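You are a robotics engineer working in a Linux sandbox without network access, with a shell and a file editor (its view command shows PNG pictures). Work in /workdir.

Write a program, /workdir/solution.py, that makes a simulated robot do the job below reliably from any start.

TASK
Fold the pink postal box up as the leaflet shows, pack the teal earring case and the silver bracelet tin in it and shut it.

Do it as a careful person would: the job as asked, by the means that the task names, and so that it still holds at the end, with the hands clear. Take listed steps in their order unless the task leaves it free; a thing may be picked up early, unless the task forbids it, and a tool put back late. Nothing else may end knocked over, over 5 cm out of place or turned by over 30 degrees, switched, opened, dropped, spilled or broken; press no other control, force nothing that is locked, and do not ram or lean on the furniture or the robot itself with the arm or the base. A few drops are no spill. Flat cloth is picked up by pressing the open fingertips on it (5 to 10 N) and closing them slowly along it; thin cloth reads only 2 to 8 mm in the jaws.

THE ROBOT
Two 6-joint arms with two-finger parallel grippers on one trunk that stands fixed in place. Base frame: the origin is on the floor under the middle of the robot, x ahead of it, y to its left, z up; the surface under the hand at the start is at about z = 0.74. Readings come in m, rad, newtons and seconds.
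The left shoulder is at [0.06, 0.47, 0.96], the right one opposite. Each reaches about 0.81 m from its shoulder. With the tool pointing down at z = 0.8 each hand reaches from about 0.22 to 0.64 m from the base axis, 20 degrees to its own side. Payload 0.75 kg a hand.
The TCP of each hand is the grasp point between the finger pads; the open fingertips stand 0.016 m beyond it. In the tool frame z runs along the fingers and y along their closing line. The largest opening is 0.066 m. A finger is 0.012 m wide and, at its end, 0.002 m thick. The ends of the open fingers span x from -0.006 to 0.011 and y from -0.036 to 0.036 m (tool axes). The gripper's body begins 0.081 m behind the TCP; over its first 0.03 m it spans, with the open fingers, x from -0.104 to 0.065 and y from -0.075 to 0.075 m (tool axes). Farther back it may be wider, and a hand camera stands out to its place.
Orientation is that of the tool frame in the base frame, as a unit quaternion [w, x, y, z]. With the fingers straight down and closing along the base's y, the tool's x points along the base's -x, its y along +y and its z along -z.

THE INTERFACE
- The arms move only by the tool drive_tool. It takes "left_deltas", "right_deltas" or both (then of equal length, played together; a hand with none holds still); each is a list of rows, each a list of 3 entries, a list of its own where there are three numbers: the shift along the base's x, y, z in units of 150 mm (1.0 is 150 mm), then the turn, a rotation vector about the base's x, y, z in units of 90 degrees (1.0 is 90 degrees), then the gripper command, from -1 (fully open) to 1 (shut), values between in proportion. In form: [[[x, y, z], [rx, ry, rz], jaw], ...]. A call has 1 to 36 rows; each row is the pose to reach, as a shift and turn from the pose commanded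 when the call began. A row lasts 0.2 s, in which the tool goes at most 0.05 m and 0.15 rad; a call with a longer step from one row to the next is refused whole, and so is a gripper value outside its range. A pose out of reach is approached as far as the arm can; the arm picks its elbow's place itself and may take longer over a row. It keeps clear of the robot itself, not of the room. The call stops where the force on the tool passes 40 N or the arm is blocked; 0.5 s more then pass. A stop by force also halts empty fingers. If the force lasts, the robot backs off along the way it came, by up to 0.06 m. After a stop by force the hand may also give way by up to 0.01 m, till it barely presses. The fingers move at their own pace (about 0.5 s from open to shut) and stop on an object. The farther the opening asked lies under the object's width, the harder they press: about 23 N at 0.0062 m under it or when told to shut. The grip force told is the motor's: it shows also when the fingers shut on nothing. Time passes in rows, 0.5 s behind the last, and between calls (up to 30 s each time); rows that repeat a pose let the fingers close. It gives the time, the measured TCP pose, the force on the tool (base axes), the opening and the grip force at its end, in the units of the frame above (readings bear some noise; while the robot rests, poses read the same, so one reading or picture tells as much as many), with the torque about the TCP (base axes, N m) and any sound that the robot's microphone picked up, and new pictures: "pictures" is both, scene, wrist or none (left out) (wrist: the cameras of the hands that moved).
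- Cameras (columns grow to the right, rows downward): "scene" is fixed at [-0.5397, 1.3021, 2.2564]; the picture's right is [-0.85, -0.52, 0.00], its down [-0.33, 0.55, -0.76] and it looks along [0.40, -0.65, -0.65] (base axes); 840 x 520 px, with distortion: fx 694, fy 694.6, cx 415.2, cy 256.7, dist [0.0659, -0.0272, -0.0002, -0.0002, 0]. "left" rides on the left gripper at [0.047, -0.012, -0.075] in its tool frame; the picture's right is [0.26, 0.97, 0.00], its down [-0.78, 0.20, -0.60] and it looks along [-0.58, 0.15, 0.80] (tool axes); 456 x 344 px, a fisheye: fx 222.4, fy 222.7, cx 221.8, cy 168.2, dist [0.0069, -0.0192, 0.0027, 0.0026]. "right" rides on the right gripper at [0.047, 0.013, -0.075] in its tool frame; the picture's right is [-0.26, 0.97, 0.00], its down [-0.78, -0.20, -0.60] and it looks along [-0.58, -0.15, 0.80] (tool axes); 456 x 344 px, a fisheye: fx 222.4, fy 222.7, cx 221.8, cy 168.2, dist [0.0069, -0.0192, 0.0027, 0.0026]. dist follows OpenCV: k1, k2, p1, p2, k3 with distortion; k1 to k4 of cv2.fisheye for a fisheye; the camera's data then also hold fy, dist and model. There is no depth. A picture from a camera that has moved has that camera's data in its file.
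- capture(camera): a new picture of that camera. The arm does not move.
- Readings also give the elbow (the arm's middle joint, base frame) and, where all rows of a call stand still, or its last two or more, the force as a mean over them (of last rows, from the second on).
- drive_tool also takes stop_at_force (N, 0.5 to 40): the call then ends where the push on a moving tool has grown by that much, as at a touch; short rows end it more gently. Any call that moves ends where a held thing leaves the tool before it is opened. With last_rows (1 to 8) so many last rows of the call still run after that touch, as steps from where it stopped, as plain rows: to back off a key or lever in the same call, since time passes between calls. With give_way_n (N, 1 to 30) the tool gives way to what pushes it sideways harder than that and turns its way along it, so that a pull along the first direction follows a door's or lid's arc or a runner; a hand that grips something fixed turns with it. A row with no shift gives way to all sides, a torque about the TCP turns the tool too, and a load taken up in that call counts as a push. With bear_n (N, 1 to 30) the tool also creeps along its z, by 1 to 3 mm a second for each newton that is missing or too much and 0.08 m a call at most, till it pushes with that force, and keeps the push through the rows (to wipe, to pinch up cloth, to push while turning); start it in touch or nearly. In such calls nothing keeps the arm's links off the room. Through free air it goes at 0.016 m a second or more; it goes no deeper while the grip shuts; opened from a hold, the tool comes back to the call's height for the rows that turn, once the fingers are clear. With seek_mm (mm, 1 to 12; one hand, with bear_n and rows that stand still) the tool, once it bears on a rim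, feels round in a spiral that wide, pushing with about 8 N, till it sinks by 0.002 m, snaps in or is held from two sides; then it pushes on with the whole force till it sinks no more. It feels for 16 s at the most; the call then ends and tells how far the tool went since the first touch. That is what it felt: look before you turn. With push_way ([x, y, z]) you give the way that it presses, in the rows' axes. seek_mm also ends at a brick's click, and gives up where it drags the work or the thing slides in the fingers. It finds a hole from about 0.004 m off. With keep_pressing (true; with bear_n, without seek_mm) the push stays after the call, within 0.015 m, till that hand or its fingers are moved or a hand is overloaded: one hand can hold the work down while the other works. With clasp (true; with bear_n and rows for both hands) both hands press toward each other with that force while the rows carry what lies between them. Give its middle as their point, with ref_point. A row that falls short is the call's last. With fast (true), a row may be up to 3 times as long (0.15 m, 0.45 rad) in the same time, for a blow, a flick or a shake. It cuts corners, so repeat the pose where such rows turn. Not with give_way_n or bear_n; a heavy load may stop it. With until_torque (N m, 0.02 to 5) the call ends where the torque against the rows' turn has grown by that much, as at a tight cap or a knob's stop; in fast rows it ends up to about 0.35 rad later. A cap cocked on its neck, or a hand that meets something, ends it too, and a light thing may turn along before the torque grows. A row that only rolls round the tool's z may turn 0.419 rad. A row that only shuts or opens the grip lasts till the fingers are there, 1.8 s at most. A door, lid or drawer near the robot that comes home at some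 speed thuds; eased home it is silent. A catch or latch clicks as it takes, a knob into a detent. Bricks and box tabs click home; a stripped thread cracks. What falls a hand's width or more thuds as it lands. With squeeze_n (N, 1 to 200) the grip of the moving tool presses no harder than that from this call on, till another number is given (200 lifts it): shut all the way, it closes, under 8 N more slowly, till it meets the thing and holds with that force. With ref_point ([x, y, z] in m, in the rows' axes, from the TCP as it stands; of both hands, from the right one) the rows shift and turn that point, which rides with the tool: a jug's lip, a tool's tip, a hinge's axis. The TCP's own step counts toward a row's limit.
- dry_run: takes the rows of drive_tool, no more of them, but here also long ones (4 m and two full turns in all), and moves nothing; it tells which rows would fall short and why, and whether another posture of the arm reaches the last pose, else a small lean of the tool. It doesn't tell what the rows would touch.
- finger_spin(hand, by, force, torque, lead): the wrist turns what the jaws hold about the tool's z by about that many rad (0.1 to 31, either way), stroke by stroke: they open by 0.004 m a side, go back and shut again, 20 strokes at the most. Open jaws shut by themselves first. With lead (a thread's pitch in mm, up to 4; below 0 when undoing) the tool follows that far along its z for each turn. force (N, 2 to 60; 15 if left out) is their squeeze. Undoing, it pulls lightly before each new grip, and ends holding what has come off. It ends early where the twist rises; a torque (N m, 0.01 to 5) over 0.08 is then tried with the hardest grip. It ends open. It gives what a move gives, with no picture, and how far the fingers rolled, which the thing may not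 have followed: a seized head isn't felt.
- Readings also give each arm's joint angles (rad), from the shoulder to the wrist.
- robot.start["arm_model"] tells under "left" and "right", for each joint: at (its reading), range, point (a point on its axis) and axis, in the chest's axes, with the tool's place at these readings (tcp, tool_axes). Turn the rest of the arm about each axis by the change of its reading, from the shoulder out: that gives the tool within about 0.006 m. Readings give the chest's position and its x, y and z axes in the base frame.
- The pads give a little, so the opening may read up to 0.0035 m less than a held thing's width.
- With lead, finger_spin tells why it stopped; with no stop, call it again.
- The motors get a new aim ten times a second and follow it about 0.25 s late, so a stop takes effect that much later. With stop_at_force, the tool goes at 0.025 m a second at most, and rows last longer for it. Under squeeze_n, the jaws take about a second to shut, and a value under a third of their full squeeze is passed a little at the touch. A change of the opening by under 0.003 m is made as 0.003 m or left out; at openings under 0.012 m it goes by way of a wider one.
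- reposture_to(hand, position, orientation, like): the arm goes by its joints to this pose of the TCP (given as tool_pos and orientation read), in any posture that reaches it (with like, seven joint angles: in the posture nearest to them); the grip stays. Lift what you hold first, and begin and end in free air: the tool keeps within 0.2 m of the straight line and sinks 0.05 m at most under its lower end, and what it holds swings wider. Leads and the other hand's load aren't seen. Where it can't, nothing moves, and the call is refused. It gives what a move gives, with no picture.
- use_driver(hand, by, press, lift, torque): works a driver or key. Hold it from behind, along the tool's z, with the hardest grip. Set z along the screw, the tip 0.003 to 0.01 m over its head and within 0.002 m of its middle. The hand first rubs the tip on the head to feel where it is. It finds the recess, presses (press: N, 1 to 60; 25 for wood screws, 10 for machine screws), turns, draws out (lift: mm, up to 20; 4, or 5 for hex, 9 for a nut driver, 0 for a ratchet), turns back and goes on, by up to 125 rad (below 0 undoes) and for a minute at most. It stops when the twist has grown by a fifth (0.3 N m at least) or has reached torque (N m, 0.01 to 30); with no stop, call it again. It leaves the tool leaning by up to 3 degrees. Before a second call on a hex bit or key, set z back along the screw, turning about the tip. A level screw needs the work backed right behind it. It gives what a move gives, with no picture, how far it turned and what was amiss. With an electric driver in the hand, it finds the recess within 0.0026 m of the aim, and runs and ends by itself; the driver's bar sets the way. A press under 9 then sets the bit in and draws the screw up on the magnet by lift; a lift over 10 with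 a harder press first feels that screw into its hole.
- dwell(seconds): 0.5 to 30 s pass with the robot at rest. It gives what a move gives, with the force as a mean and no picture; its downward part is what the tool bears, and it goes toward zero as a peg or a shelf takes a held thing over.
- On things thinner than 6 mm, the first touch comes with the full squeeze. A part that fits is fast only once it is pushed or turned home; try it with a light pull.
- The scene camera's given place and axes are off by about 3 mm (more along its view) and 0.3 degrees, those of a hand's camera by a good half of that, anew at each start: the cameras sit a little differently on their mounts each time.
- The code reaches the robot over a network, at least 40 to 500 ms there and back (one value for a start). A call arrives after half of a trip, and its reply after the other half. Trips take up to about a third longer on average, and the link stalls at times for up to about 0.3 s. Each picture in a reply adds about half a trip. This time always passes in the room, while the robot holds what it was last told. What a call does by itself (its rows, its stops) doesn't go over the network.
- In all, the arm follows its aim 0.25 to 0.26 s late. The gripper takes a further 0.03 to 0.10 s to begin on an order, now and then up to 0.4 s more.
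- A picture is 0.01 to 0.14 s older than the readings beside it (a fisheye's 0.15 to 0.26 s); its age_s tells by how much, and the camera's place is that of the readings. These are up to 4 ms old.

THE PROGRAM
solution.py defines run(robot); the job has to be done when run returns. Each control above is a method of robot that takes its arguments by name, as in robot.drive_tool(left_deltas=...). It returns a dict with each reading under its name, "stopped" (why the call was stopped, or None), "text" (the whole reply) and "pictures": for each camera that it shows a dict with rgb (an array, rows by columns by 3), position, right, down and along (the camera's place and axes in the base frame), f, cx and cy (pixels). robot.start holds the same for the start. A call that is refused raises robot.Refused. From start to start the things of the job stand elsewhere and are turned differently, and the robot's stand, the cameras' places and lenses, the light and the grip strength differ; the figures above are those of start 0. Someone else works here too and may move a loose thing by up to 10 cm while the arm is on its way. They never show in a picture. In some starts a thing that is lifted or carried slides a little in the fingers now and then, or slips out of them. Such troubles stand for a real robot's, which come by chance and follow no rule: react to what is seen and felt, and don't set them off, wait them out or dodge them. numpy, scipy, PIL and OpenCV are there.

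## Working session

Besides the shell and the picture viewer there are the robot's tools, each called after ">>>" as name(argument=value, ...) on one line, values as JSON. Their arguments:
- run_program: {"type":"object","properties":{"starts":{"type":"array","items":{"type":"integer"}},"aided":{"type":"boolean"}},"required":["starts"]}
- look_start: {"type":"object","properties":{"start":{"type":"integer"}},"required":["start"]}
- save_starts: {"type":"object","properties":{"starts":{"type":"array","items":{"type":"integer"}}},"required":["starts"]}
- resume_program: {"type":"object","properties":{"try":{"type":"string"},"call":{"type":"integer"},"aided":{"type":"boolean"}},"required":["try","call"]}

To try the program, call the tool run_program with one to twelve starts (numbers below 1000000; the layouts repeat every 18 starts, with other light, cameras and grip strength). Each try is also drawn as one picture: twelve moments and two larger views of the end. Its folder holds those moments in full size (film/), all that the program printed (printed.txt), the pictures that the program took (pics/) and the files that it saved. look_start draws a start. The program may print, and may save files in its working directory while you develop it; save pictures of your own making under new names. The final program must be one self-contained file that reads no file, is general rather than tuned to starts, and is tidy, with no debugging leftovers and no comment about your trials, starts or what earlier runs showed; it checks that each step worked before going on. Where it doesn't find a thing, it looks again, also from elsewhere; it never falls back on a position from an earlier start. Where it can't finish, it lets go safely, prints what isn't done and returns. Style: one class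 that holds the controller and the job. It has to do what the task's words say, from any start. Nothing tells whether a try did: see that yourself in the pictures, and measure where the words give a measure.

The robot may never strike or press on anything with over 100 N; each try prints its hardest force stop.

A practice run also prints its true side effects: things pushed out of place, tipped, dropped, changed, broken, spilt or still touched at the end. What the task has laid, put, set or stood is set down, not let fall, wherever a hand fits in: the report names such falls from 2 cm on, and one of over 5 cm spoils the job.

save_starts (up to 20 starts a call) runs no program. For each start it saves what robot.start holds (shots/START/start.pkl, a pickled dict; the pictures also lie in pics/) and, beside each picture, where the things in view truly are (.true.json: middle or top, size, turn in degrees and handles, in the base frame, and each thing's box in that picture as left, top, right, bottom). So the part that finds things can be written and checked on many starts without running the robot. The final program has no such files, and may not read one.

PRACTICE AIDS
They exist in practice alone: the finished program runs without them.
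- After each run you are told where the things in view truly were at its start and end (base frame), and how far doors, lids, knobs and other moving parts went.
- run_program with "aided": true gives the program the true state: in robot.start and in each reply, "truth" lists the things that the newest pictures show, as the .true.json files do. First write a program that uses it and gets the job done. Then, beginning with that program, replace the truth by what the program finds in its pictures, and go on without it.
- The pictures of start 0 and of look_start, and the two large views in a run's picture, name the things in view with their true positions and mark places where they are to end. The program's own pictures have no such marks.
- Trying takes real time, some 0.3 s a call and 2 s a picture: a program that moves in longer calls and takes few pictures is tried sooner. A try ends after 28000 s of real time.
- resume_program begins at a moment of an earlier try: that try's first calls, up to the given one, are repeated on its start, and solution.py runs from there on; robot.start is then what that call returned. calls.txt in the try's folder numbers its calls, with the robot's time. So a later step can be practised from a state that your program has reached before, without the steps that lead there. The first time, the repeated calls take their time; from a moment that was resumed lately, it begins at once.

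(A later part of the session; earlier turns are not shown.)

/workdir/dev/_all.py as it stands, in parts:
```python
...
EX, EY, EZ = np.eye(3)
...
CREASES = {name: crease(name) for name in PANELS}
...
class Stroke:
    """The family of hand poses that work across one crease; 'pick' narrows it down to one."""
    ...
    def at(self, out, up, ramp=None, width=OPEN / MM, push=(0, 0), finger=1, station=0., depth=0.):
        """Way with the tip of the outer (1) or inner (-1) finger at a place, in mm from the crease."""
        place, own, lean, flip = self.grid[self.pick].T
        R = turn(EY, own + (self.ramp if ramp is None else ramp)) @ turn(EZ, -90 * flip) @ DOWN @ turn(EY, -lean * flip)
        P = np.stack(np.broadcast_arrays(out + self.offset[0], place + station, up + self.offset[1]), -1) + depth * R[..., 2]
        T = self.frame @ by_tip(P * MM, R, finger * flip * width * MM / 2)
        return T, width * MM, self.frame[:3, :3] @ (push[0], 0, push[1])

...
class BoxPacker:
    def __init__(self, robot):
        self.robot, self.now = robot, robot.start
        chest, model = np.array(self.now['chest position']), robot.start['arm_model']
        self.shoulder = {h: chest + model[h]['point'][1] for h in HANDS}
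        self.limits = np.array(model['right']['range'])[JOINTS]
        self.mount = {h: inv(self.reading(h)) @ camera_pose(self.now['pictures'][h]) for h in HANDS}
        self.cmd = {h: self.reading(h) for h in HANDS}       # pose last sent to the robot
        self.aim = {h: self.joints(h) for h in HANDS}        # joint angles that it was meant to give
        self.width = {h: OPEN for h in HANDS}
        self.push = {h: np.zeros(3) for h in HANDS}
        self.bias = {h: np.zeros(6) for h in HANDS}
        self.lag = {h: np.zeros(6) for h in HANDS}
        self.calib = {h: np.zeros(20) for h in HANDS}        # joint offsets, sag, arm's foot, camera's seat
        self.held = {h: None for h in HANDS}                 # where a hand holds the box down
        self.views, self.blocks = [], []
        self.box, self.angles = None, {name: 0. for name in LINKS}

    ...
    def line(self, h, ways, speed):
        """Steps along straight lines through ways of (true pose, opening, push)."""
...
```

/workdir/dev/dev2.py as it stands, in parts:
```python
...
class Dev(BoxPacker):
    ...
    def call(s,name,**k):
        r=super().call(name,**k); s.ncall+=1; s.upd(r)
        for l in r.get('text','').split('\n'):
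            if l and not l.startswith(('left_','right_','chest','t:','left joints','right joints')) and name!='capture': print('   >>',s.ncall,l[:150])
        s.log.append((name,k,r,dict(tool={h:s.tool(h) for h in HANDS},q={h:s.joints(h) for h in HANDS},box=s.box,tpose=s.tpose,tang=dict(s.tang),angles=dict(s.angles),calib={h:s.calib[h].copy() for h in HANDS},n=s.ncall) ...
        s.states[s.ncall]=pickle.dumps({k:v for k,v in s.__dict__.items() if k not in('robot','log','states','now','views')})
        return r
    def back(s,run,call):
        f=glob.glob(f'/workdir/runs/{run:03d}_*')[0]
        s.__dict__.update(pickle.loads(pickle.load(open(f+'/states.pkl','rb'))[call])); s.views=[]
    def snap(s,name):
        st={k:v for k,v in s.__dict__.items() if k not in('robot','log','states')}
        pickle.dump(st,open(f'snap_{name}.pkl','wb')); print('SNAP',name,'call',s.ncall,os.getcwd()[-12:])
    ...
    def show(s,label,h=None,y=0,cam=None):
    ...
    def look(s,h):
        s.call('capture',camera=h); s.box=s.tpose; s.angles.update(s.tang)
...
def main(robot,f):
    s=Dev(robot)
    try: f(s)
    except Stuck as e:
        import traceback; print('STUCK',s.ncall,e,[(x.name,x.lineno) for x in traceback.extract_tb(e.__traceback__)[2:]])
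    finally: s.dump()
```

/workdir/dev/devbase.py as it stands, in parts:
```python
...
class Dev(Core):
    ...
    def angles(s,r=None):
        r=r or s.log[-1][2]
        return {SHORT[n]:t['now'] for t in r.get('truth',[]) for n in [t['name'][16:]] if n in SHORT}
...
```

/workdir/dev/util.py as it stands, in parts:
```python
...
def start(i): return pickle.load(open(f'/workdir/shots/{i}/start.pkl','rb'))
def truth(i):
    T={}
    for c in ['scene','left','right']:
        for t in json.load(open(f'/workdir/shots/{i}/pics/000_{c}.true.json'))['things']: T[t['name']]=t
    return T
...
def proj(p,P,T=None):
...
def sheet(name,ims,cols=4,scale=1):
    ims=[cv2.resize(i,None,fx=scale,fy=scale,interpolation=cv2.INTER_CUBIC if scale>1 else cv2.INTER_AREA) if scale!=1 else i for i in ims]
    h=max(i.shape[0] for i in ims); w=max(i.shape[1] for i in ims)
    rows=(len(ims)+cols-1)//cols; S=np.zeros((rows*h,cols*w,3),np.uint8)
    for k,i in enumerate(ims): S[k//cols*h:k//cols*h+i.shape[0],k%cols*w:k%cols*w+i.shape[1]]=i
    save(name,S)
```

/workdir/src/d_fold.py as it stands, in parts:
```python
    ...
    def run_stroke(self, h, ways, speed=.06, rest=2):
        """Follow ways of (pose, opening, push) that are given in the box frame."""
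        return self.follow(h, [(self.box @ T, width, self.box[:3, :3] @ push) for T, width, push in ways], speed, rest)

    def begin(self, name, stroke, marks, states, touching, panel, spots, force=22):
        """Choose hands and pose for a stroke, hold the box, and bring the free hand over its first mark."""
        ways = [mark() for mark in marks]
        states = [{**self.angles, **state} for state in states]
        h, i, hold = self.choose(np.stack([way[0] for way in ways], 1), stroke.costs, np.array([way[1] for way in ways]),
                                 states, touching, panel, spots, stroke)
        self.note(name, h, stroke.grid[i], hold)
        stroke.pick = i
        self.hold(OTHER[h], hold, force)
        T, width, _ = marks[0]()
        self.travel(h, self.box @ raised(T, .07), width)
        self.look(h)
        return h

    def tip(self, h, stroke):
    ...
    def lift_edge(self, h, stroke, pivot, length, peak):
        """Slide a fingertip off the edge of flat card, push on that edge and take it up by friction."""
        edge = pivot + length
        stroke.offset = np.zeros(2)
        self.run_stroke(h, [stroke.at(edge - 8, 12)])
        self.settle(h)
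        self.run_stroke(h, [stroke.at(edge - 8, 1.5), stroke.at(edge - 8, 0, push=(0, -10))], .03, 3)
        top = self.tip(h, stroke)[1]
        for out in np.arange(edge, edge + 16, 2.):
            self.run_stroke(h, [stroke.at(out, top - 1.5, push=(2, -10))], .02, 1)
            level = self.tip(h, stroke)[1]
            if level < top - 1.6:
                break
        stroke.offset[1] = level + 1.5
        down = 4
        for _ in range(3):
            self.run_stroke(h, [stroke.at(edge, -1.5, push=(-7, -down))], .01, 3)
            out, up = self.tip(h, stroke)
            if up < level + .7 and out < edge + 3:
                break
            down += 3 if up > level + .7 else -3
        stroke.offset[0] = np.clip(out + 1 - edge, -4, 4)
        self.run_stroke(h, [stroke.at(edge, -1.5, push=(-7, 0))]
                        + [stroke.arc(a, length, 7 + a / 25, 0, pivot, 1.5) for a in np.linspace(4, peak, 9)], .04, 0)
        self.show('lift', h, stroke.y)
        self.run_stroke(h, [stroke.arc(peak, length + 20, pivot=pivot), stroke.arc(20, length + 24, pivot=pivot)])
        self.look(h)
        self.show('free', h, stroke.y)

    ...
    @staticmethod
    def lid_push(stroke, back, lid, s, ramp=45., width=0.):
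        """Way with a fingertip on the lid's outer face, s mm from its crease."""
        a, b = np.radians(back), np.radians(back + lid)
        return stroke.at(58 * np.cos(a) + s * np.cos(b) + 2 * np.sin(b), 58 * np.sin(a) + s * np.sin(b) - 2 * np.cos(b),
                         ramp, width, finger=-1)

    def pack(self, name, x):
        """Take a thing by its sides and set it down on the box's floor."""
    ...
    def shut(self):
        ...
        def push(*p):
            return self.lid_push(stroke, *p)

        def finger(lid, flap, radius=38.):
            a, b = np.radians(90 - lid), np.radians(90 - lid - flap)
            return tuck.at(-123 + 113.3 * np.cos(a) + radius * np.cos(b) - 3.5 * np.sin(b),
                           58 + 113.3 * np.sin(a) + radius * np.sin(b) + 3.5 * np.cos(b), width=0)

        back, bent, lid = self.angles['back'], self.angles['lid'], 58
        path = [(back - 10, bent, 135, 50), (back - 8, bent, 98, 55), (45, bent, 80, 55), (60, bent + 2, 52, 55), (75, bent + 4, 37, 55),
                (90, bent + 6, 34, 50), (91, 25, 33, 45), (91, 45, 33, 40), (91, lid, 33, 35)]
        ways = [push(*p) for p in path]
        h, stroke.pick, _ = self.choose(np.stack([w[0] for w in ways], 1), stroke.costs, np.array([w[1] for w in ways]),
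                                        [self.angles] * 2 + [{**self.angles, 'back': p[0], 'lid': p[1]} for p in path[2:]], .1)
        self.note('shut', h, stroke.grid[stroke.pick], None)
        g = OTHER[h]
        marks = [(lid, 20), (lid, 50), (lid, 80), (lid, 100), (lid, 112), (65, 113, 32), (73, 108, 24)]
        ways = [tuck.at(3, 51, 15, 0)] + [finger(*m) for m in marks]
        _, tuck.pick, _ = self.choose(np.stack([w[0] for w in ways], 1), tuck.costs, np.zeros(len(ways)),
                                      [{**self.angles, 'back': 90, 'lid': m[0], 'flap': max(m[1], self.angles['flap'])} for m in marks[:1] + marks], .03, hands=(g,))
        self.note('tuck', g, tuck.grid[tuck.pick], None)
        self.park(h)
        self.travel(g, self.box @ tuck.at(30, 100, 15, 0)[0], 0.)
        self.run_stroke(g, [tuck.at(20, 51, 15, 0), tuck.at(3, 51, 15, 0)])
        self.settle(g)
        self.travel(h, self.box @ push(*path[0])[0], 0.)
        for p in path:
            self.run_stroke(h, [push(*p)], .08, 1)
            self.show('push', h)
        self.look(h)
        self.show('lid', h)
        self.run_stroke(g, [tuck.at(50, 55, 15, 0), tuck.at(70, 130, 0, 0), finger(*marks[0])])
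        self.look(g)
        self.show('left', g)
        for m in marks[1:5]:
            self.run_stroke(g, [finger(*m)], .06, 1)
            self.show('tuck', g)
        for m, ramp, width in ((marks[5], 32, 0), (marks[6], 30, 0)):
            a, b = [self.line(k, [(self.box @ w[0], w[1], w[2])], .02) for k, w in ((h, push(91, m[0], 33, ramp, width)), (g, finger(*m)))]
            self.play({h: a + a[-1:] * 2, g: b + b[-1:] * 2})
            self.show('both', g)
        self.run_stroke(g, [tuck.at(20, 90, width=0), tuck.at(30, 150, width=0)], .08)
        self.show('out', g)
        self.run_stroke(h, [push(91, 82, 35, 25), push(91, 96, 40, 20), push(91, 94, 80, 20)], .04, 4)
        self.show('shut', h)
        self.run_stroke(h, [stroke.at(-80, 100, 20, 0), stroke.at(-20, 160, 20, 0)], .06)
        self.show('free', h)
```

>>> resume_program(try="048_start3", call=619, aided=true)

```text
start 3: the program ran to its end; ended at 1125 s after 46 calls; force stops 0; side effects: post box flap is still touched; picture: runs/049_start3/film.png
truly, at the start (base frame, m): pink postal box middle [0.387, 0.05, 0.741], turned 160.0 degrees; teal earring case middle [0.391, -0.354, 0.757], turned 170.0 degrees; pink postal box inside top [0.387, 0.048, 0.743], turned 160.0 degrees; silver bracelet tin middle [0.366, -0.441, 0.757], turned 164.0 degrees; pink postal box back wall middle [0.356, -0.035, 0.741], turned to -0.0 degrees (shut 90.0, open 0.0); grey order pad middle [0.378, -0.398, 0.744], turned 164.0 degrees; pink postal box right side middle [0.279, 0.09, 0.741], turned to -0.0 degrees (shut 90.0, open 0.0); pink postal box right back ear middle [0.248, 0.008, 0.741], turned to 0.0 degrees (shut 90.0, open 0.0); pink postal box front wall middle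 [0.419, 0.135, 0.741], turned to -0.0 degrees (shut 90.0, open 0.0); pink postal box left side middle [0.496, 0.01, 0.741], turned to -0.0 degrees (shut 90.0, open 0.0); pink postal box lid flap middle [0.298, -0.191, 0.741], turned to -0.0 degrees (shut 90.0, open 0.0); pink postal box lid middle [0.326, -0.115, 0.741], turned to -0.0 degrees (shut 90.0, open 0.0); pink postal box right front ear middle [0.309, 0.172, 0.741], turned to -0.0 degrees (shut 90.0, open 0.0); pink postal box left back ear middle [0.465, -0.072, 0.741], turned to 0.0 degrees (shut 90.0, open 0.0); pink postal box wall top middle [0.43, 0.165, 0.741], turned to -0.0 degrees (shut 90.0, open 0.0); pink postal box left lid wing middle [0.421, -0.154, 0.741], turned to 0.0 degrees (shut 90.0, open 0.0)
truly, at the end (base frame, m): pink postal box middle [0.373, 0.138, 0.741], turned -178.0 degrees; teal earring case middle [0.336, 0.132, 0.752], turned -178.0 degrees; pink postal box inside top [0.373, 0.136, 0.743], turned -178.0 degrees; silver bracelet tin middle [0.409, 0.134, 0.752], turned -103.0 degrees; pink postal box lid flap middle [0.378, -0.005, 0.908], turned to 52.5 degrees (shut 90.0, open 0.0); pink postal box lid middle [0.377, 0.013, 0.837], turned to 7.9 degrees (shut 90.0, open 0.0); pink postal box left lid wing middle [0.455, 0.032, 0.849], turned to 98.9 degrees (shut 90.0, open 0.0); pink postal box right lid wing middle [0.297, 0.027, 0.849], turned to 95.7 degrees (shut 90.0, open 0.0); pink postal box wall top middle [0.371, 0.196, 0.799], turned to 91.4 degrees (shut 90.0, open 0.0); pink postal box inner wall middle [0.371, 0.193, 0.771], turned to 87.9 degrees (shut 90.0, open 0.0); pink postal box front wall middle [0.371, 0.2, 0.771], turned to 89.5 degrees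 (shut 90.0, open 0.0); pink postal box left back ear middle [0.432, 0.08, 0.771], turned to 86.9 degrees (shut 90.0, open 0.0); pink postal box left side middle [0.46, 0.141, 0.771], turned to 89.3 degrees (shut 90.0, open 0.0); pink postal box right back ear middle [0.318, 0.076, 0.771], turned to 86.9 degrees (shut 90.0, open 0.0); pink postal box back wall middle [0.376, 0.059, 0.765], turned to 52.4 degrees (shut 90.0, open 0.0); pink postal box right front ear middle [0.314, 0.194, 0.771], turned to 89.6 degrees (shut 90.0, open 0.0)
truly, parts that move: pink postal box back wall turns from 90 (shut) to 0 (open) degrees: -0 at the start, -0 to 90.5 on the way, 52.4 at the end; pink postal box right side turns from 90 (shut) to 0 (open) degrees: -0 at the start, -0 to 89.4 on the way, 89.4 at the end; pink postal box right back ear turns from 90 (shut) to 0 (open) degrees: 0 at the start, 0 to 90.2 on the way, 86.9 at the end; pink postal box front wall turns from 90 (shut) to 0 (open) degrees: -0 at the start, -0 to 90.4 on the way, 89.5 at the end; pink postal box left side turns from 90 (shut) to 0 (open) degrees: -0 at the start, -0 to 89.4 on the way, 89.3 at the end; pink postal box lid flap turns from 90 (shut) to 0 (open) degrees: -0 at the start, -0 to 67.3 on the way, 52.5 at the end; pink postal box lid turns from 90 (shut) to 0 (open) degrees: -0 at the start, -0.2 to 21.3 on the way, 7.9 at the end; pink postal box right front ear turns from 90 (shut) to 0 (open) degrees: -0 at the start, -0 to 89.6 on the way, 89.6 at the end
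PLAN shut right [ 0.  0.  0. -1.] cost 0.0 
PLAN tuck left [ 0. 35.  0.  1.] cost 0.1 
push  #626 box -0,0,0.0 back=28 s+=89 eB+=84 front=90 s-=89 flap=48 eF+=90 eB-=85 top=91 w-=99 inner=88 w+=96 eF-=90 | r [  1.  246.5  54.8] F[4. 2. 1.] w0
push  #628 box -0,0,0.0  | r [  1.7 209.6  48.9] F[5. 2. 3.] w0
push  #630 box -0,-1,0.1 back=45 lid=2 eB-=86 | r [  1.  164.1  95.4] F[ 1.  2. -6.] w0
push  #632 box -1,-1,0.3 back=56 eB+=87 lid=4 eB-=87 | r [  1.3 121.2  92.9] F[5. 4. 4.] w0
push  #634 box -0,-1,0.2 back=71 eB+=88 eB-=88 | r [ 0.2 91.7 88.2] F[6. 6. 3.] w0
push  #636 box -1,-1,0.1 back=88 eB+=90 eB-=90 | r [-0.8 65.8 88.3] F[5. 7. 2.] w0
push  #638 box -1,-4,-0.1 back=90 lid=8 | r [-5.4 60.5 85.5] F[6. 9. 2.] w0
push  #640 box -4,-8,0.3 front=90 lid=14 eF-=91 | r [-8.  59.5 79.1] F[ 7. 13.  4.] w0
push  #642 box -4,-9,0.3 lid=21 | r [-9.8 58.2 75.7] F[ 6. 14.  6.] w0
lid   #644 box 0,0,-0.0  | r [-9.6 58.3 75.7] F[ 6. 14.  6.] w0
left  #647 box -0,-0,0.0 back=75 eB+=89 front=90 lid=10 eB-=89 eF-=90 | l [-11.8 -34.8 132. ] F[ 1. -1.  0.] w0
tuck  #649 box -0,-1,-0.1  | l [ -0.5 -71.4 111.9] F[-6.  6. -4.] w0
tuck  #651 box -0,-1,0.1  | l [ -1.1 -62.2  93. ] F[ 5. -5.  3.] w0
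tuck  #653 box 0,-1,0.1  | l [ -2.2 -50.5  86.7] F[ 4. -5.  2.] w0
tuck  #655 box 0,-1,0.0  | l [ -2.4 -43.6  83.5] F[ 5. -6.  1.] w0
both  #657 box 6,-46,2.0 flap=57 lid=11 | l [-6.2 -0.9 74.7] F[-1.  1. -1.] w0
both  #659 box 5,-49,2.3 flap=62 | l [-2.9 -2.4 67.8] F[ 4. -4. -1.] w0
out   #661 box 5,-49,2.2  | l [ -5.9 -42.4 151.4] F[ 1. -1. -2.] w0
shut  #663 box -0,-82,2.3 back=90 eB+=90 flap=55 lid=14 eB-=90 | r [-5.5 63.8 65.4] F[-3. -0.  7.] w0
free  #665 box 2,-110,0.1 back=52 eB+=87 flap=52 lid=8 eB-=87 | r [ -0.1 152.7 157.7] F[-1. -3. -1.] w0
```

```bash
cd /workdir; python3 - <<'EOF'
p='src/d_fold.py'; s=open(p).read()
s=s.replace("def lid_push(stroke, back, lid, s, ramp=45., width=0.):","def lid_push(stroke, back, lid, s, ramp=45., force=0.):")
s=s.replace("ramp, width, finger=-1)\n\n    def pack","ramp, 0, (-force * np.sin(b), force * np.cos(b)))\n\n    def pack")
a=s.index("        path = [(back - 10, bent"); b=s.index("        ways = [push(*p) for p in path]")
s=s[:a]+'''        path = [(back - 10, bent, 135, 50), (back - 8, bent, 98, 55), (45, bent, 80, 55), (60, bent + 2, 55, 55, 1), (75, bent + 4, 48, 55, 2),
                (90, bent + 6, 46, 50, 4), (91, 25, 46, 45, 8), (91, 42, 52, 40, 7), (91, lid, 60, 38, 6)]
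'''+s[b:]
s=s.replace("""        self.look(h)
        self.show('lid', h)
""","""        for _ in range(3):
            self.look(h)
            self.show('lid', h)
            if abs(self.angles['lid'] - 57) < 3:
                break
            lid += 57 - self.angles['lid']
            self.run_stroke(h, [push(91, lid, 60, 38, 3)], .04)
        self.snap('lid')
""")
s=s.replace("push(91, m[0], 33, ramp, width)","push(91, m[0], 60, ramp, width)").replace("((marks[5], 32, 0), (marks[6], 30, 0))","((marks[5], 35, 4), (marks[6], 33, 4))")
s=s.replace("marks = [(lid, 20), (lid, 50), (lid, 80), (lid, 100), (lid, 112),","marks = [(57, 20), (57, 50), (57, 80), (57, 100), (57, 112),")
s=s.replace("[push(91, 82, 35, 25), push(91, 96, 40, 20), push(91, 94, 80, 20)]","[push(91, 82, 62, 28, 5), push(91, 92, 70, 20, 8), push(91, 92, 85, 20, 8)]")
s=s.replace("(self.box @ w[0], w[1], w[2])","(self.box @ w[0], w[1], self.box[:3, :3] @ w[2])")
open(p,'w').write(s)
EOF
```

```text
(no output)
```

>>> resume_program(try="048_start3", call=619, aided=true)

```text
start 3: the program ran to its end; ended at 1126 s after 50 calls; force stops 0; side effects: post box flap is still touched; picture: runs/050_start3/film.png
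truly, at the start (base frame, m): pink postal box middle [0.387, 0.05, 0.741], turned 160.0 degrees; teal earring case middle [0.391, -0.354, 0.757], turned 170.0 degrees; pink postal box inside top [0.387, 0.048, 0.743], turned 160.0 degrees; silver bracelet tin middle [0.366, -0.441, 0.757], turned 164.0 degrees; pink postal box back wall middle [0.356, -0.035, 0.741], turned to -0.0 degrees (shut 90.0, open 0.0); grey order pad middle [0.378, -0.398, 0.744], turned 164.0 degrees; pink postal box right side middle [0.279, 0.09, 0.741], turned to -0.0 degrees (shut 90.0, open 0.0); pink postal box right back ear middle [0.248, 0.008, 0.741], turned to 0.0 degrees (shut 90.0, open 0.0); pink postal box front wall middle [0.419, 0.135, 0.741], turned to -0.0 degrees (shut 90.0, open 0.0); pink postal box left side middle [0.496, 0.01, 0.741], turned to -0.0 degrees (shut 90.0, open 0.0); pink postal box lid flap middle [0.298, -0.191, 0.741], turned to -0.0 degrees (shut 90.0, open 0.0); pink postal box lid middle [0.326, -0.115, 0.741], turned to -0.0 degrees (shut 90.0, open 0.0); pink postal box right front ear middle [0.309, 0.172, 0.741], turned to -0.0 degrees (shut 90.0, open 0.0); pink postal box left back ear middle [0.465, -0.072, 0.741], turned to 0.0 degrees (shut 90.0, open 0.0); pink postal box wall top middle [0.43, 0.165, 0.741], turned to -0.0 degrees (shut 90.0, open 0.0); pink postal box left lid wing middle [0.421, -0.154, 0.741], turned to 0.0 degrees (shut 90.0, open 0.0)
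truly, at the end (base frame, m): pink postal box middle [0.399, 0.037, 0.741], turned -178.0 degrees; teal earring case middle [0.362, 0.034, 0.752], turned -178.0 degrees; pink postal box inside top [0.399, 0.035, 0.743], turned -178.0 degrees; silver bracelet tin middle [0.435, 0.037, 0.752], turned -103.0 degrees; pink postal box lid flap middle [0.398, 0.066, 0.886], turned to 32.3 degrees (shut 90.0, open 0.0); pink postal box lid middle [0.4, 0.004, 0.839], turned to 54.5 degrees (shut 90.0, open 0.0); pink postal box wall top middle [0.397, 0.095, 0.799], turned to 91.9 degrees (shut 90.0, open 0.0); pink postal box right lid wing middle [0.32, 0.018, 0.827], turned to 95.7 degrees (shut 90.0, open 0.0); pink postal box front wall middle [0.397, 0.098, 0.771], turned to 89.5 degrees (shut 90.0, open 0.0); pink postal box left lid wing middle [0.478, 0.023, 0.827], turned to 98.9 degrees (shut 90.0, open 0.0); pink postal box back wall middle [0.401, -0.03, 0.77], turned to 79.4 degrees (shut 90.0, open 0.0); pink postal box right back ear middle [0.343, -0.024, 0.771], turned to 88.9 degrees (shut 90.0, open 0.0); pink postal box left back ear middle [0.458, -0.02, 0.771], turned to 88.9 degrees (shut 90.0, open 0.0); pink postal box right side middle [0.312, 0.034, 0.771], turned to 89.4 degrees (shut 90.0, open 0.0); pink postal box left side middle [0.486, 0.039, 0.771], turned to 89.4 degrees (shut 90.0, open 0.0); leaflet middle [0.683, -0.132, 0.873], turned -91.0 degrees
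truly, parts that move: pink postal box back wall turns from 90 (shut) to 0 (open) degrees: -0 at the start, -0 to 90.5 on the way, 79.4 at the end; pink postal box right side turns from 90 (shut) to 0 (open) degrees: -0 at the start, -0 to 89.4 on the way, 89.4 at the end; pink postal box right back ear turns from 90 (shut) to 0 (open) degrees: 0 at the start, 0 to 90.1 on the way, 88.9 at the end; pink postal box front wall turns from 90 (shut) to 0 (open) degrees: -0 at the start, -0 to 90.4 on the way, 89.5 at the end; pink postal box left side turns from 90 (shut) to 0 (open) degrees: -0 at the start, -0 to 89.4 on the way, 89.4 at the end; pink postal box lid flap turns from 90 (shut) to 0 (open) degrees: -0 at the start, -0 to 100.1 on the way, 32.3 at the end; pink postal box lid turns from 90 (shut) to 0 (open) degrees: -0 at the start, -0.2 to 87.5 on the way, 54.5 at the end; pink postal box right front ear turns from 90 (shut) to 0 (open) degrees: -0 at the start, -0 to 89.6 on the way, 89.6 at the end
PLAN shut right [ 0.  0.  0. -1.] cost 0.0 
PLAN tuck left [ 0. 35.  0.  1.] cost 0.1 
push  #627 box -0,0,0.1 back=28 s+=89 eB+=84 front=90 s-=89 flap=48 eF+=90 eB-=85 top=91 w-=99 inner=88 w+=96 eF-=90 | r [  1.2 246.7  54.5] F[5. 2. 1.] w0
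push  #629 box -0,0,0.1  | r [  1.  211.2  48.5] F[5. 1. 4.] w0
push  #631 box -0,-1,0.2 back=45 eB+=86 lid=2 eB-=86 | r [  0.8 164.2  95. ] F[ 2.  2. -4.] w0
push  #633 box -1,-1,0.5 back=57 eB+=87 lid=4 eB-=87 | r [  1.4 121.2  95.8] F[5. 4. 3.] w0
push  #635 box -2,-1,0.8 t1 back=75 eB+=88 eB-=88 | r [  2.1  88.6 102.5] F[3. 3. 3.] w0
push  #637 box -2,-2,0.4 back=90 eB+=90 lid=8 eB-=90 | r [  3.9  57.8 103.9] F[6. 6. 2.] w0
push  #639 box -1,-5,-0.1 front=90 lid=26 | r [ 3.4 46.4 97.9] F[6. 9. 3.] w0
push  #641 box -2,-5,0.1 lid=45 | r [ 3.1 34.8 91. ] F[ 7. 10.  2.] w0
push  #643 box -5,-7,0.8 lid=60 | r [ 3.2 25.2 84.1] F[ 7. 12.  4.] w0
lid   #645 box 0,-0,0.1  | r [ 3.4 25.5 84.1] F[ 7. 12.  4.] w0
lid   #648 box 0,0,0.0 lid=58 | r [ 0.9 19.4 89.4] F[5. 5. 1.] w0
SNAP lid call 648 s/050_start3
left  #651 box 0,0,0.0 front=90 lid=56 | l [ -3.9 -68.5 134.1] F[-1.  0. -1.] w0
tuck  #653 box -0,-0,0.0  | l [ -2.5 -71.2 114.6] F[-1.  1.  3.] w0
tuck  #655 box 0,-1,-0.1 flap=72 | l [ -4.9 -63.1  97.1] F[ 6. -7.  3.] w0
tuck  #657 box 0,-1,-0.2 flap=92 | l [ -4.8 -54.3  88. ] F[ 6. -8.  3.] w0
tuck  #659 box -0,-1,-0.2 back=89 flap=100 lid=58 | l [ -6.1 -47.4  85.2] F[ 4. -7.  3.] w0
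both  #661 box -4,-1,0.4 back=90 flap=98 lid=64 | l [ -3.3 -52.2  75.1] F[-1. -4.  1.] w0
both  #663 box -8,-4,0.4  | l [ -1.3 -53.8  68.6] F[-0. -5.  0.] w0
out   #665 box -9,-6,0.5  | l [  7.1 -86.1 151.8] F[1. 2. 0.] w0
shut  #667 box -14,-26,-0.0 flap=9 lid=88 | r [ 3.9  9.9 64.7] F[ 1.  5. 14.] w0
free  #669 box -8,-43,-0.3 back=79 eB+=89 flap=32 lid=54 eB-=89 | r [  9.   85.4 159. ] F[ 1.  1. -2.] w0
```

```bash
cd /workdir; python3 - <<'EOF'
p='src/d_fold.py'; s=open(p).read()
a=s.index("        self.snap('lid')\n"); 
s=s[:a]+'''        self.show('left', g)
        self.tuck_flap(h, g, stroke, tuck)

    def tuck_flap(self, h, g, stroke, tuck):
        def push(*p):
            return self.lid_push(stroke, *p)

        def finger(lid, flap, radius=38., force=0.):
            a, b = np.radians(90 - lid), np.radians(90 - lid - flap)
            return tuck.at(-123 + 113.3 * np.cos(a) + radius * np.cos(b) - 3.5 * np.sin(b),
                           58 + 113.3 * np.sin(a) + radius * np.sin(b) + 3.5 * np.cos(b), None, 0, (force * np.sin(b), -force * np.cos(b)))

        self.run_stroke(g, [tuck.at(50, 55, 15, 0), tuck.at(70, 130, 0, 0), finger(57, 20)])
        self.run_stroke(g, [finger(57, 50), finger(57, 80, 38, 4), finger(57, 100, 38, 5)], .05)
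        self.look(g)
        self.show('tuck', g)
        self.run_stroke(g, [tuck.at(-9, 77, None, 0, (-5, 0))], .03)
        self.show('low', g)
        T, _, _ = push(91, 67, 60, 33)
        self.run_stroke(h, [(T, 0., -9 * EZ)], .02, 3)
        for out in np.arange(-11, -26, -2):
            self.look(g)
            self.show('step', g)
            self.show('step', h, cam=g)
            if self.angles['lid'] > 67.5:
                break
            self.run_stroke(g, [tuck.at(out, 77, None, 0, (-5, 0))], .02)
        self.run_stroke(g, [tuck.at(20, 90, width=0), tuck.at(30, 150, width=0)], .08)
        self.show('out', g)
        for p in ((80, 62, 28), (88, 66, 22), (94, 70, 20)):
            self.run_stroke(h, [(push(91, *p)[0], 0., -9 * EZ)], .04, 4)
            self.show('shut', h, cam=g)
        self.run_stroke(h, [stroke.at(-70, 85, 20, 0), stroke.at(-50, 160, 20, 0)], .06)
        self.show('free', h)
        self.call('dwell', seconds=20)
        self.show('later', h, cam='left right')
'''
open(p,'w').write(s)
EOF
cat > solution.py <<'EOF'
import sys; sys.path.insert(0,'/workdir/dev')
from dev2 import *
def job(s):
    s.back(50,648)
    stroke, tuck = Stroke(CREASES['back'], (0,), (0,), (0,)), Stroke(CREASES['front'], (0,), (35,), (0,))
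    stroke.pick=1; tuck.pick=0
    s.tuck_flap('right','left',stroke,tuck)
def run(robot): main(robot,job)
EOF
```

```text
(no output)
```

>>> resume_program(try="050_start3", call=648, aided=true)

```text
start 3: the program ran to its end; ended at 1162 s after 51 calls; force stops 0; side effects: none; picture: runs/051_start3/film.png
truly, at the start (base frame, m): pink postal box middle [0.387, 0.05, 0.741], turned 160.0 degrees; teal earring case middle [0.391, -0.354, 0.757], turned 170.0 degrees; pink postal box inside top [0.387, 0.048, 0.743], turned 160.0 degrees; silver bracelet tin middle [0.366, -0.441, 0.757], turned 164.0 degrees; pink postal box back wall middle [0.356, -0.035, 0.741], turned to -0.0 degrees (shut 90.0, open 0.0); grey order pad middle [0.378, -0.398, 0.744], turned 164.0 degrees; pink postal box right side middle [0.279, 0.09, 0.741], turned to -0.0 degrees (shut 90.0, open 0.0); pink postal box right back ear middle [0.248, 0.008, 0.741], turned to 0.0 degrees (shut 90.0, open 0.0); pink postal box front wall middle [0.419, 0.135, 0.741], turned to -0.0 degrees (shut 90.0, open 0.0); pink postal box left side middle [0.496, 0.01, 0.741], turned to -0.0 degrees (shut 90.0, open 0.0); pink postal box lid flap middle [0.298, -0.191, 0.741], turned to -0.0 degrees (shut 90.0, open 0.0); pink postal box lid middle [0.326, -0.115, 0.741], turned to -0.0 degrees (shut 90.0, open 0.0); pink postal box right front ear middle [0.309, 0.172, 0.741], turned to -0.0 degrees (shut 90.0, open 0.0); pink postal box left back ear middle [0.465, -0.072, 0.741], turned to 0.0 degrees (shut 90.0, open 0.0); pink postal box wall top middle [0.43, 0.165, 0.741], turned to -0.0 degrees (shut 90.0, open 0.0); pink postal box left lid wing middle [0.421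, -0.154, 0.741], turned to 0.0 degrees (shut 90.0, open 0.0)
truly, at the end (base frame, m): pink postal box wall top middle [0.4, 0.065, 0.799], turned to 93.2 degrees (shut 90.0, open 0.0); pink postal box lid middle [0.403, -0.001, 0.796], turned to 95.0 degrees (shut 90.0, open 0.0); pink postal box front wall middle [0.4, 0.068, 0.771], turned to 89.5 degrees (shut 90.0, open 0.0); pink postal box inner wall middle [0.4, 0.061, 0.771], turned to 86.2 degrees (shut 90.0, open 0.0); pink postal box lid flap middle [0.4, 0.056, 0.769], turned to 84.7 degrees (shut 90.0, open 0.0); pink postal box back wall middle [0.405, -0.056, 0.771], turned to 88.2 degrees (shut 90.0, open 0.0); pink postal box right lid wing middle [0.323, -0.002, 0.776], turned to 95.4 degrees (shut 90.0, open 0.0); pink postal box left side middle [0.489, 0.009, 0.771], turned to 89.8 degrees (shut 90.0, open 0.0); pink postal box right side middle [0.316, 0.003, 0.771], turned to 89.8 degrees (shut 90.0, open 0.0); leaflet middle [0.683, -0.132, 0.873], turned -91.0 degrees; grey order pad middle [0.377, -0.4, 0.744], turned 165.0 degrees
truly, parts that move: pink postal box back wall turns from 90 (shut) to 0 (open) degrees: -0 at the start, -0 to 90.5 on the way, 88.2 at the end; pink postal box right side turns from 90 (shut) to 0 (open) degrees: -0 at the start, -0 to 89.8 on the way, 89.8 at the end; pink postal box right back ear turns from 90 (shut) to 0 (open) degrees: 0 at the start, 0 to 90.1 on the way, 89.5 at the end; pink postal box front wall turns from 90 (shut) to 0 (open) degrees: -0 at the start, -0 to 90.4 on the way, 89.5 at the end; pink postal box left side turns from 90 (shut) to 0 (open) degrees: -0 at the start, -0 to 89.8 on the way, 89.8 at the end; pink postal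 box lid flap turns from 90 (shut) to 0 (open) degrees: -0 at the start, -0 to 102.7 on the way, 84.7 at the end; pink postal box lid turns from 90 (shut) to 0 (open) degrees: -0 at the start, -0.2 to 95 on the way, 95 at the end; pink postal box right front ear turns from 90 (shut) to 0 (open) degrees: -0 at the start, -0 to 90.3 on the way, 89.6 at the end
tuck  #652 box -0,0,0.0 back=90 s+=89 eB+=90 front=90 s-=89 flap=99 lid=56 eF+=90 eB-=90 top=91 w-=99 inner=88 w+=96 eF-=90 | l [ -3.  -48.5  87.9] F[ 2. -5. -1.] w0
low   #654 box 0,0,0.1 back=89 lid=59 | l [ -1.9 -48.1  83.7] F[-4.  1. -1.] w0
step  #657 box -0,-0,-0.0 back=90 flap=95 lid=64 | l [ -1.5 -49.6  83.6] F[-3. -1.  1.] w0
step  #658 box -0,-0,-0.0  | r [ 1.7 14.9 85.6] F[ 9. 11. 13.] w0
step  #661 box -0,-0,0.0  | l [ -3.1 -50.2  83. ] F[ 1. -5.  0.] w0
step  #662 box -0,0,0.0  | r [ 1.5 14.6 85.6] F[ 3.  5. 14.] w0
step  #665 box -0,-0,0.0  | l [ -3.4 -50.2  82.7] F[ 1. -7.  1.] w0
step  #666 box -0,0,-0.0  | r [ 1.7 14.8 85.8] F[ 2.  6. 15.] w0
step  #669 box 0,0,0.0  | l [ -4.5 -49.9  82.3] F[ 2. -9.  4.] w0
step  #670 box 0,0,0.0  | r [ 1.8 14.9 85.8] F[ 3.  6. 15.] w0
step  #673 box 0,0,-0.0 front=90 flap=96 | l [ -6.  -49.6  81.8] F[  5. -12.   4.] w0
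step  #674 box 0,0,-0.0  | r [ 1.6 14.9 85.8] F[ 3.  7. 15.] w0
step  #677 box 0,0,-0.0  | l [ -8.5 -49.7  81.5] F[  1. -12.   5.] w0
step  #678 box 0,0,-0.0  | r [ 1.8 14.6 85.5] F[ 4.  7. 15.] w0
step  #681 box -0,0,-0.0 flap=98 | l [ -9.3 -48.9  81.5] F[  4. -14.   4.] w0
step  #682 box -0,0,-0.1  | r [ 1.5 14.9 85.8] F[ 3.  8. 16.] w0
step  #685 box 0,0,0.1 back=86 front=90 flap=99 lid=76 top=92 inner=87 | l [-10.2 -46.9  81.8] F[ 1. -8.  1.] w0
step  #686 box 0,0,0.0 flap=97 | r [ 1.7 14.4 84.6] F[1. 2. 6.] w0
out   #688 box 0,0,0.1 flap=96 lid=77 | l [ -1.9 -93.7 153.2] F[-1.  1.  0.] w0
shut  #690 box -0,-1,0.3 back=90 flap=86 lid=94 | r [ 2.3 10.3 60.5] F[4. 6. 2.] w0
shut  #692 box -3,-7,0.1  | r [ 2.1  9.5 60. ] F[4. 6. 7.] w0
shut  #694 box -6,-13,-0.1  | r [ 2.4  9.3 59.6] F[-1.  2. 15.] w0
free  #696 box -5,-13,-0.0 back=88 flap=85 lid=95 | r [  6.7  23.8 159.2] F[-4. -5.  1.] w0
later #699 box -5,-13,-0.0  | r [  6.2  24.7 159.9] F[-1. -2.  0.] w0
```

View /workdir/runs/051_start3/film.png

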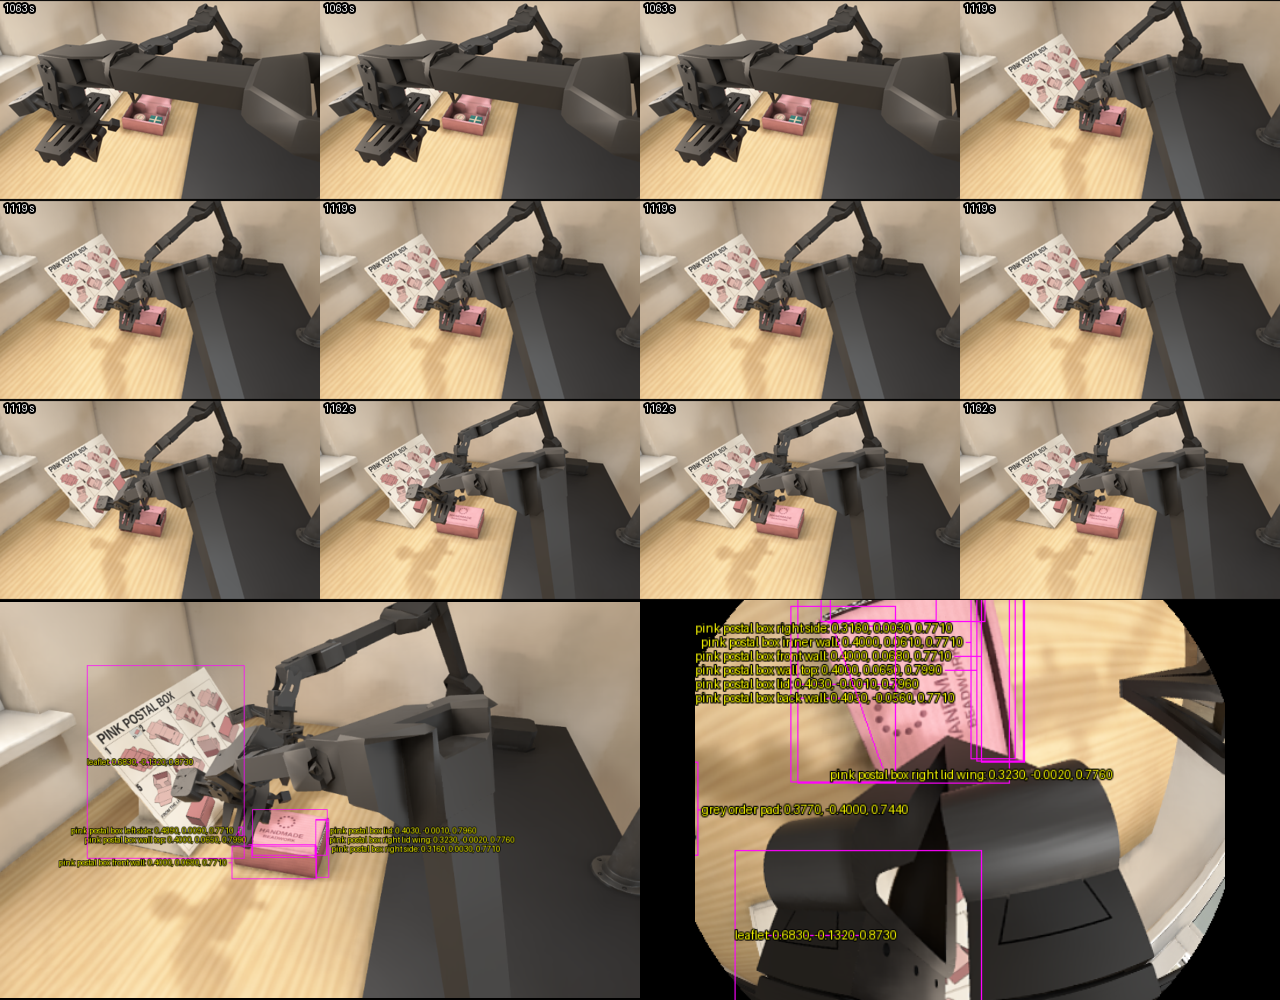

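```bash
cd /workdir
cat dev/fit0.py dev/util.py; ls runs/051_start3/pics | head -50
```

```text
from util import *
from scipy.optimize import least_squares
from scipy.ndimage import map_coordinates
HALF=np.array([(0,-182.5),(30,-182.5),(32,-186),(64,-186),(66,-182.5),(82,-182.5),(83.5,-126),(83.5,-120),(88,-117),(134,-117),(143,-103),(143,-58),(144.5,-58),(144.5,58),(143,58),(143,103),(134,117),(88,117),(83,121),(83,125),(86,126),(100,134),(115,151),(126,174),(131,195),(131,210),(82.3,229),(82.3,233),(78,233),(66,283),(0,283)])/1000
def samples(half=HALF,step=.005):
    P=np.vstack([half,half[::-1][1:-1]*[-1,1]]); out=[];nn=[];seg=[]
    for k,(a,b) in enumerate(zip(P,np.roll(P,-1,0))):
        L=np.linalg.norm(b-a)
        if L<.012: continue
        n=int(L/step); t=(b-a)/L
        for s in (np.arange(n)+.5)/n:
            if min(s,1-s)*L<.002: continue
            out.append(a+(b-a)*s); nn.append([t[1],-t[0]]); seg.append(k)
    return np.array(out),np.array(nn),np.array(seg)
def pinkness(rgb):
    f=cv2.GaussianBlur(rgb.astype(np.float32),(0,0),.7)
    return (f[...,2]-f[...,1]+.35*(f[...,0]-f[...,1]))/(f.sum(-1)/3+20), f.max(-1)
def delta(x):
    D=np.eye(4); D[:3,:3]=Rot.from_rotvec(x[3:]).as_matrix(); D[:3,3]=x[:3]; return D
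def fit(p,M,T0,half=HALF,sched=(30,20,12,8,5,3,3)):
    S,N,seg=samples(half); pk,val=pinkness(p['rgb'])
    dark=cv2.dilate((val<95).astype(np.uint8),np.ones((1,1)))
    big=cv2.dilate(cv2.morphologyEx(dark,cv2.MORPH_OPEN,np.ones((5,5))),np.ones((7,7)))
    P=np.c_[S,np.full(len(S),.003)]@M[:3,:3].T+M[:3,3]; Nn=np.c_[N,np.zeros(len(N))]@M[:3,:3].T
    T=T0.copy()
    for w in sched:
        # edges that face the camera end at the table
        facing=((T[:3,3]-P)*Nn).sum(1)>0
        u=proj(p,P,T); t3=np.cross([0,0,1],Nn); tg=proj(p,P+t3*.001,T)-u; tg/=np.linalg.norm(tg,axis=1)[:,None]
        n=np.c_[tg[:,1],-tg[:,0]]; n*=np.sign(((proj(p,P+Nn*.001,T)-u)*n).sum(1))[:,None]
        d=np.arange(-w-2,w+2.1,.5); q=u[:,None]+n[:,None]*d[None,:,None]
        g=map_coordinates(pk,[q[...,1],q[...,0]],order=1); bad=map_coordinates(big,[q[...,1],q[...,0]],order=0,cval=1)
        e=(g[:,:-6]+g[:,1:-5]-g[:,5:-1]-g[:,6:])/2; e[(bad[:,:-6]+bad[:,6:])>0]=0
        k=np.argmax(e,1); i=np.arange(len(k)); ok=(e[i,k]>.1)&(k>0)&(k<e.shape[1]-1)&(bad[:,len(d)//2]==0)
        k=np.clip(k,1,e.shape[1]-2); a,b,c=e[i,k-1],e[i,k],e[i,k+1]
        off=d[3:-3][k]+.5*np.clip(.5*(a-c)/(a-2*b+c-1e-9),-1,1)
        m=u+n*off[:,None]
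        def res(x): return np.r_[((proj(p,P[ok],T@delta(x))-m[ok])*n[ok]).sum(1),x[:3]*30,x[3:]*3]
        r=least_squares(res,np.zeros(6),loss='soft_l1' if w>8 else 'cauchy',f_scale=max(.5,w/8)); T=T@delta(r.x)
    rr=r.fun[:-6]
    return T,ok.sum(),np.median(abs(rr)),(m,n,ok,facing,rr,seg)
import cv2, numpy as np, json, pickle
from scipy.spatial.transform import Rotation as Rot
np.set_printoptions(suppress=True,precision=4,linewidth=200)
def start(i): return pickle.load(open(f'/workdir/shots/{i}/start.pkl','rb'))
def truth(i):
    T={}
    for c in ['scene','left','right']:
        for t in json.load(open(f'/workdir/shots/{i}/pics/000_{c}.true.json'))['things']: T[t['name']]=t
    return T
def camT(p):
    T=np.eye(4); R=np.column_stack([p['right'],p['down'],p['along']]); u,_,v=np.linalg.svd(R); T[:3,:3]=u@v; T[:3,3]=p['position']; return T
def proj(p,P,T=None):
    T=camT(p) if T is None else T
    Q=(np.asarray(P)-T[:3,3])@T[:3,:3]
    k=np.asarray(p['dist'])
    if p['model']=='fisheye':
        r=np.hypot(Q[...,0],Q[...,1])+1e-12; th=np.arctan2(r,Q[...,2]); t2=th*th
        s=th*(1+t2*(k[0]+t2*(k[1]+t2*(k[2]+t2*k[3]))))/r
        x,y=Q[...,0]*s,Q[...,1]*s
    else:
        a,b=Q[...,0]/Q[...,2],Q[...,1]/Q[...,2]; r2=a*a+b*b
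        s=1+r2*(k[0]+r2*(k[1]+r2*k[4]))
        x=a*s+2*k[2]*a*b+k[3]*(r2+2*a*a); y=b*s+k[2]*(r2+2*b*b)+2*k[3]*a*b
    return np.stack([p['f']*x+p['cx'],p['fy']*y+p['cy']],-1)
def boxT(T):
    b=T['pink postal box']
    # yaw from far pivots
    a=np.radians(b['yaw']); M=np.eye(4); M[:3,:3]=Rot.from_rotvec([0,0,a]).as_matrix(); M[:3,3]=[b['centre'][0],b['centre'][1],0.74]
    return M
def rectify(p,M,x0=-.17,x1=.17,y0=-.21,y1=.31,res=.0005,z=.003,T=None):
    X,Y=np.meshgrid(np.arange(x0,x1,res),np.arange(y1,y0,-res))
    P=np.stack([X,Y,np.full_like(X,z)],-1)@M[:3,:3].T+M[:3,3]
    uv=proj(p,P,T).astype(np.float32)
    return cv2.remap(p['rgb'],uv[...,0],uv[...,1],cv2.INTER_CUBIC)
def save(n,rgb): cv2.imwrite(f'/workdir/pics/{n}.png',rgb[...,::-1])
import glob
def lastrun(): return sorted(glob.glob('/workdir/runs/*'))[-1]
def load(run=None): return pickle.load(open((run or lastrun())+'/log.pkl','rb'))
def sheet(name,ims,cols=4,scale=1):
    ims=[cv2.resize(i,None,fx=scale,fy=scale,interpolation=cv2.INTER_CUBIC if scale>1 else cv2.INTER_AREA) if scale!=1 else i for i in ims]
    h=max(i.shape[0] for i in ims); w=max(i.shape[1] for i in ims)
    rows=(len(ims)+cols-1)//cols; S=np.zeros((rows*h,cols*w,3),np.uint8)
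    for k,i in enumerate(ims): S[k//cols*h:k//cols*h+i.shape[0],k%cols*w:k%cols*w+i.shape[1]]=i
    save(name,S)
721_right.json
721_right.png
724_left.json
724_left.png
725_left.json
725_left.png
727_left.json
727_left.png
729_left.json
729_left.png
730_left.json
730_left.png
731_left.json
731_left.png
733_left.json
733_left.png
734_left.json
734_left.png
735_left.json
735_left.png
737_left.json
737_left.png
738_left.json
738_left.png
739_left.json
739_left.png
741_left.json
741_left.png
743_left.json
743_left.png
744_left.json
744_left.png
746_left.json
746_left.png
747_left.json
747_left.png
748_left.json
748_left.png
750_left.json
750_left.png
751_left.json
751_left.png
752_left.json
752_left.png
754_left.json
754_left.png
755_left.json
755_left.png
756_left.json
756_left.png
```

```bash
cd /workdir/dev; cat > ov.py <<'EOF'
from util import *
ims=[]
for i in range(18):
    s=start(i); p=s['pictures']['scene']; T=truth(i)
    X,Y=np.meshgrid(np.arange(1.0,0.0,-.004),np.arange(.7,-.7,-.004),indexing='ij')
    P=np.stack([X,Y,np.full_like(X,.74)],-1); uv=proj(p,P).astype(np.float32)
    im=cv2.remap(p['rgb'],uv[...,0],uv[...,1],cv2.INTER_LINEAR)
    def px(x,y): return int((.7-y)/.004),int((1-x)/.004)
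    for y in(.47,-.47): cv2.circle(im,px(.06,y),4,(255,0,0),-1)
    for n,c in(('pink postal box',(255,0,255)),('grey order pad',(0,0,255)),('leaflet',(0,160,0))):
        if n in T:
            t=T[n]; x,y=t['centre'][:2]; a=np.radians(t['yaw']); cv2.circle(im,px(x,y),3,c,-1); cv2.line(im,px(x,y),px(x-.1*np.sin(a),y+.1*np.cos(a)),c,1)
    cv2.putText(im,str(i),(4,16),0,.6,(255,255,0),2); ims.append(im)
    print(i,[(n[:4],np.round(T[n]['centre'][:2],2).tolist(),round(T[n]['yaw'])) for n in('pink postal box','grey order pad','leaflet') if n in T],[n for n in T if not n.startswith(('pink','grey o','leaf','teal','silver'))])
sheet('ov',ims,cols=5)
EOF
python3 ov.py
```

```text
0 [('pink', [0.35, 0.07], 156), ('grey', [0.42, -0.34], 85)] []
1 [('pink', [0.43, 0.06], -162), ('grey', [0.39, -0.34], 20)] []
2 [('pink', [0.43, 0.09], -164), ('grey', [0.35, -0.39], -40)] []
3 [('pink', [0.39, 0.05], 160), ('grey', [0.38, -0.4], 164)] []
4 [('pink', [0.32, 0.15], -161)] []
5 [('pink', [0.41, 0.03], 175), ('grey', [0.41, -0.38], 109)] []
6 [('pink', [0.3, 0.16], -137)] []
7 [('pink', [0.38, 0.04], 152)] []
8 [('pink', [0.45, 0.04], -170), ('grey', [0.4, -0.34], -138)] []
9 [('pink', [0.41, 0.03], 143), ('grey', [0.47, -0.34], 63)] []
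10 [('pink', [0.37, 0.21], -169), ('leaf', [0.63, 0.37], -62)] []
11 [('pink', [0.36, 0.2], -153)] []
12 [('pink', [0.32, 0.15], -112)] []
13 [('pink', [0.32, 0.14], -131), ('leaf', [0.64, 0.29], -57)] []
14 [('pink', [0.34, 0.1], -156)] []
15 [('pink', [0.32, 0.17], -121)] []
16 [('pink', [0.35, 0.16], -136)] []
17 [('pink', [0.3, 0.27], -158), ('leaf', [0.53, 0.45], -32)] []
```

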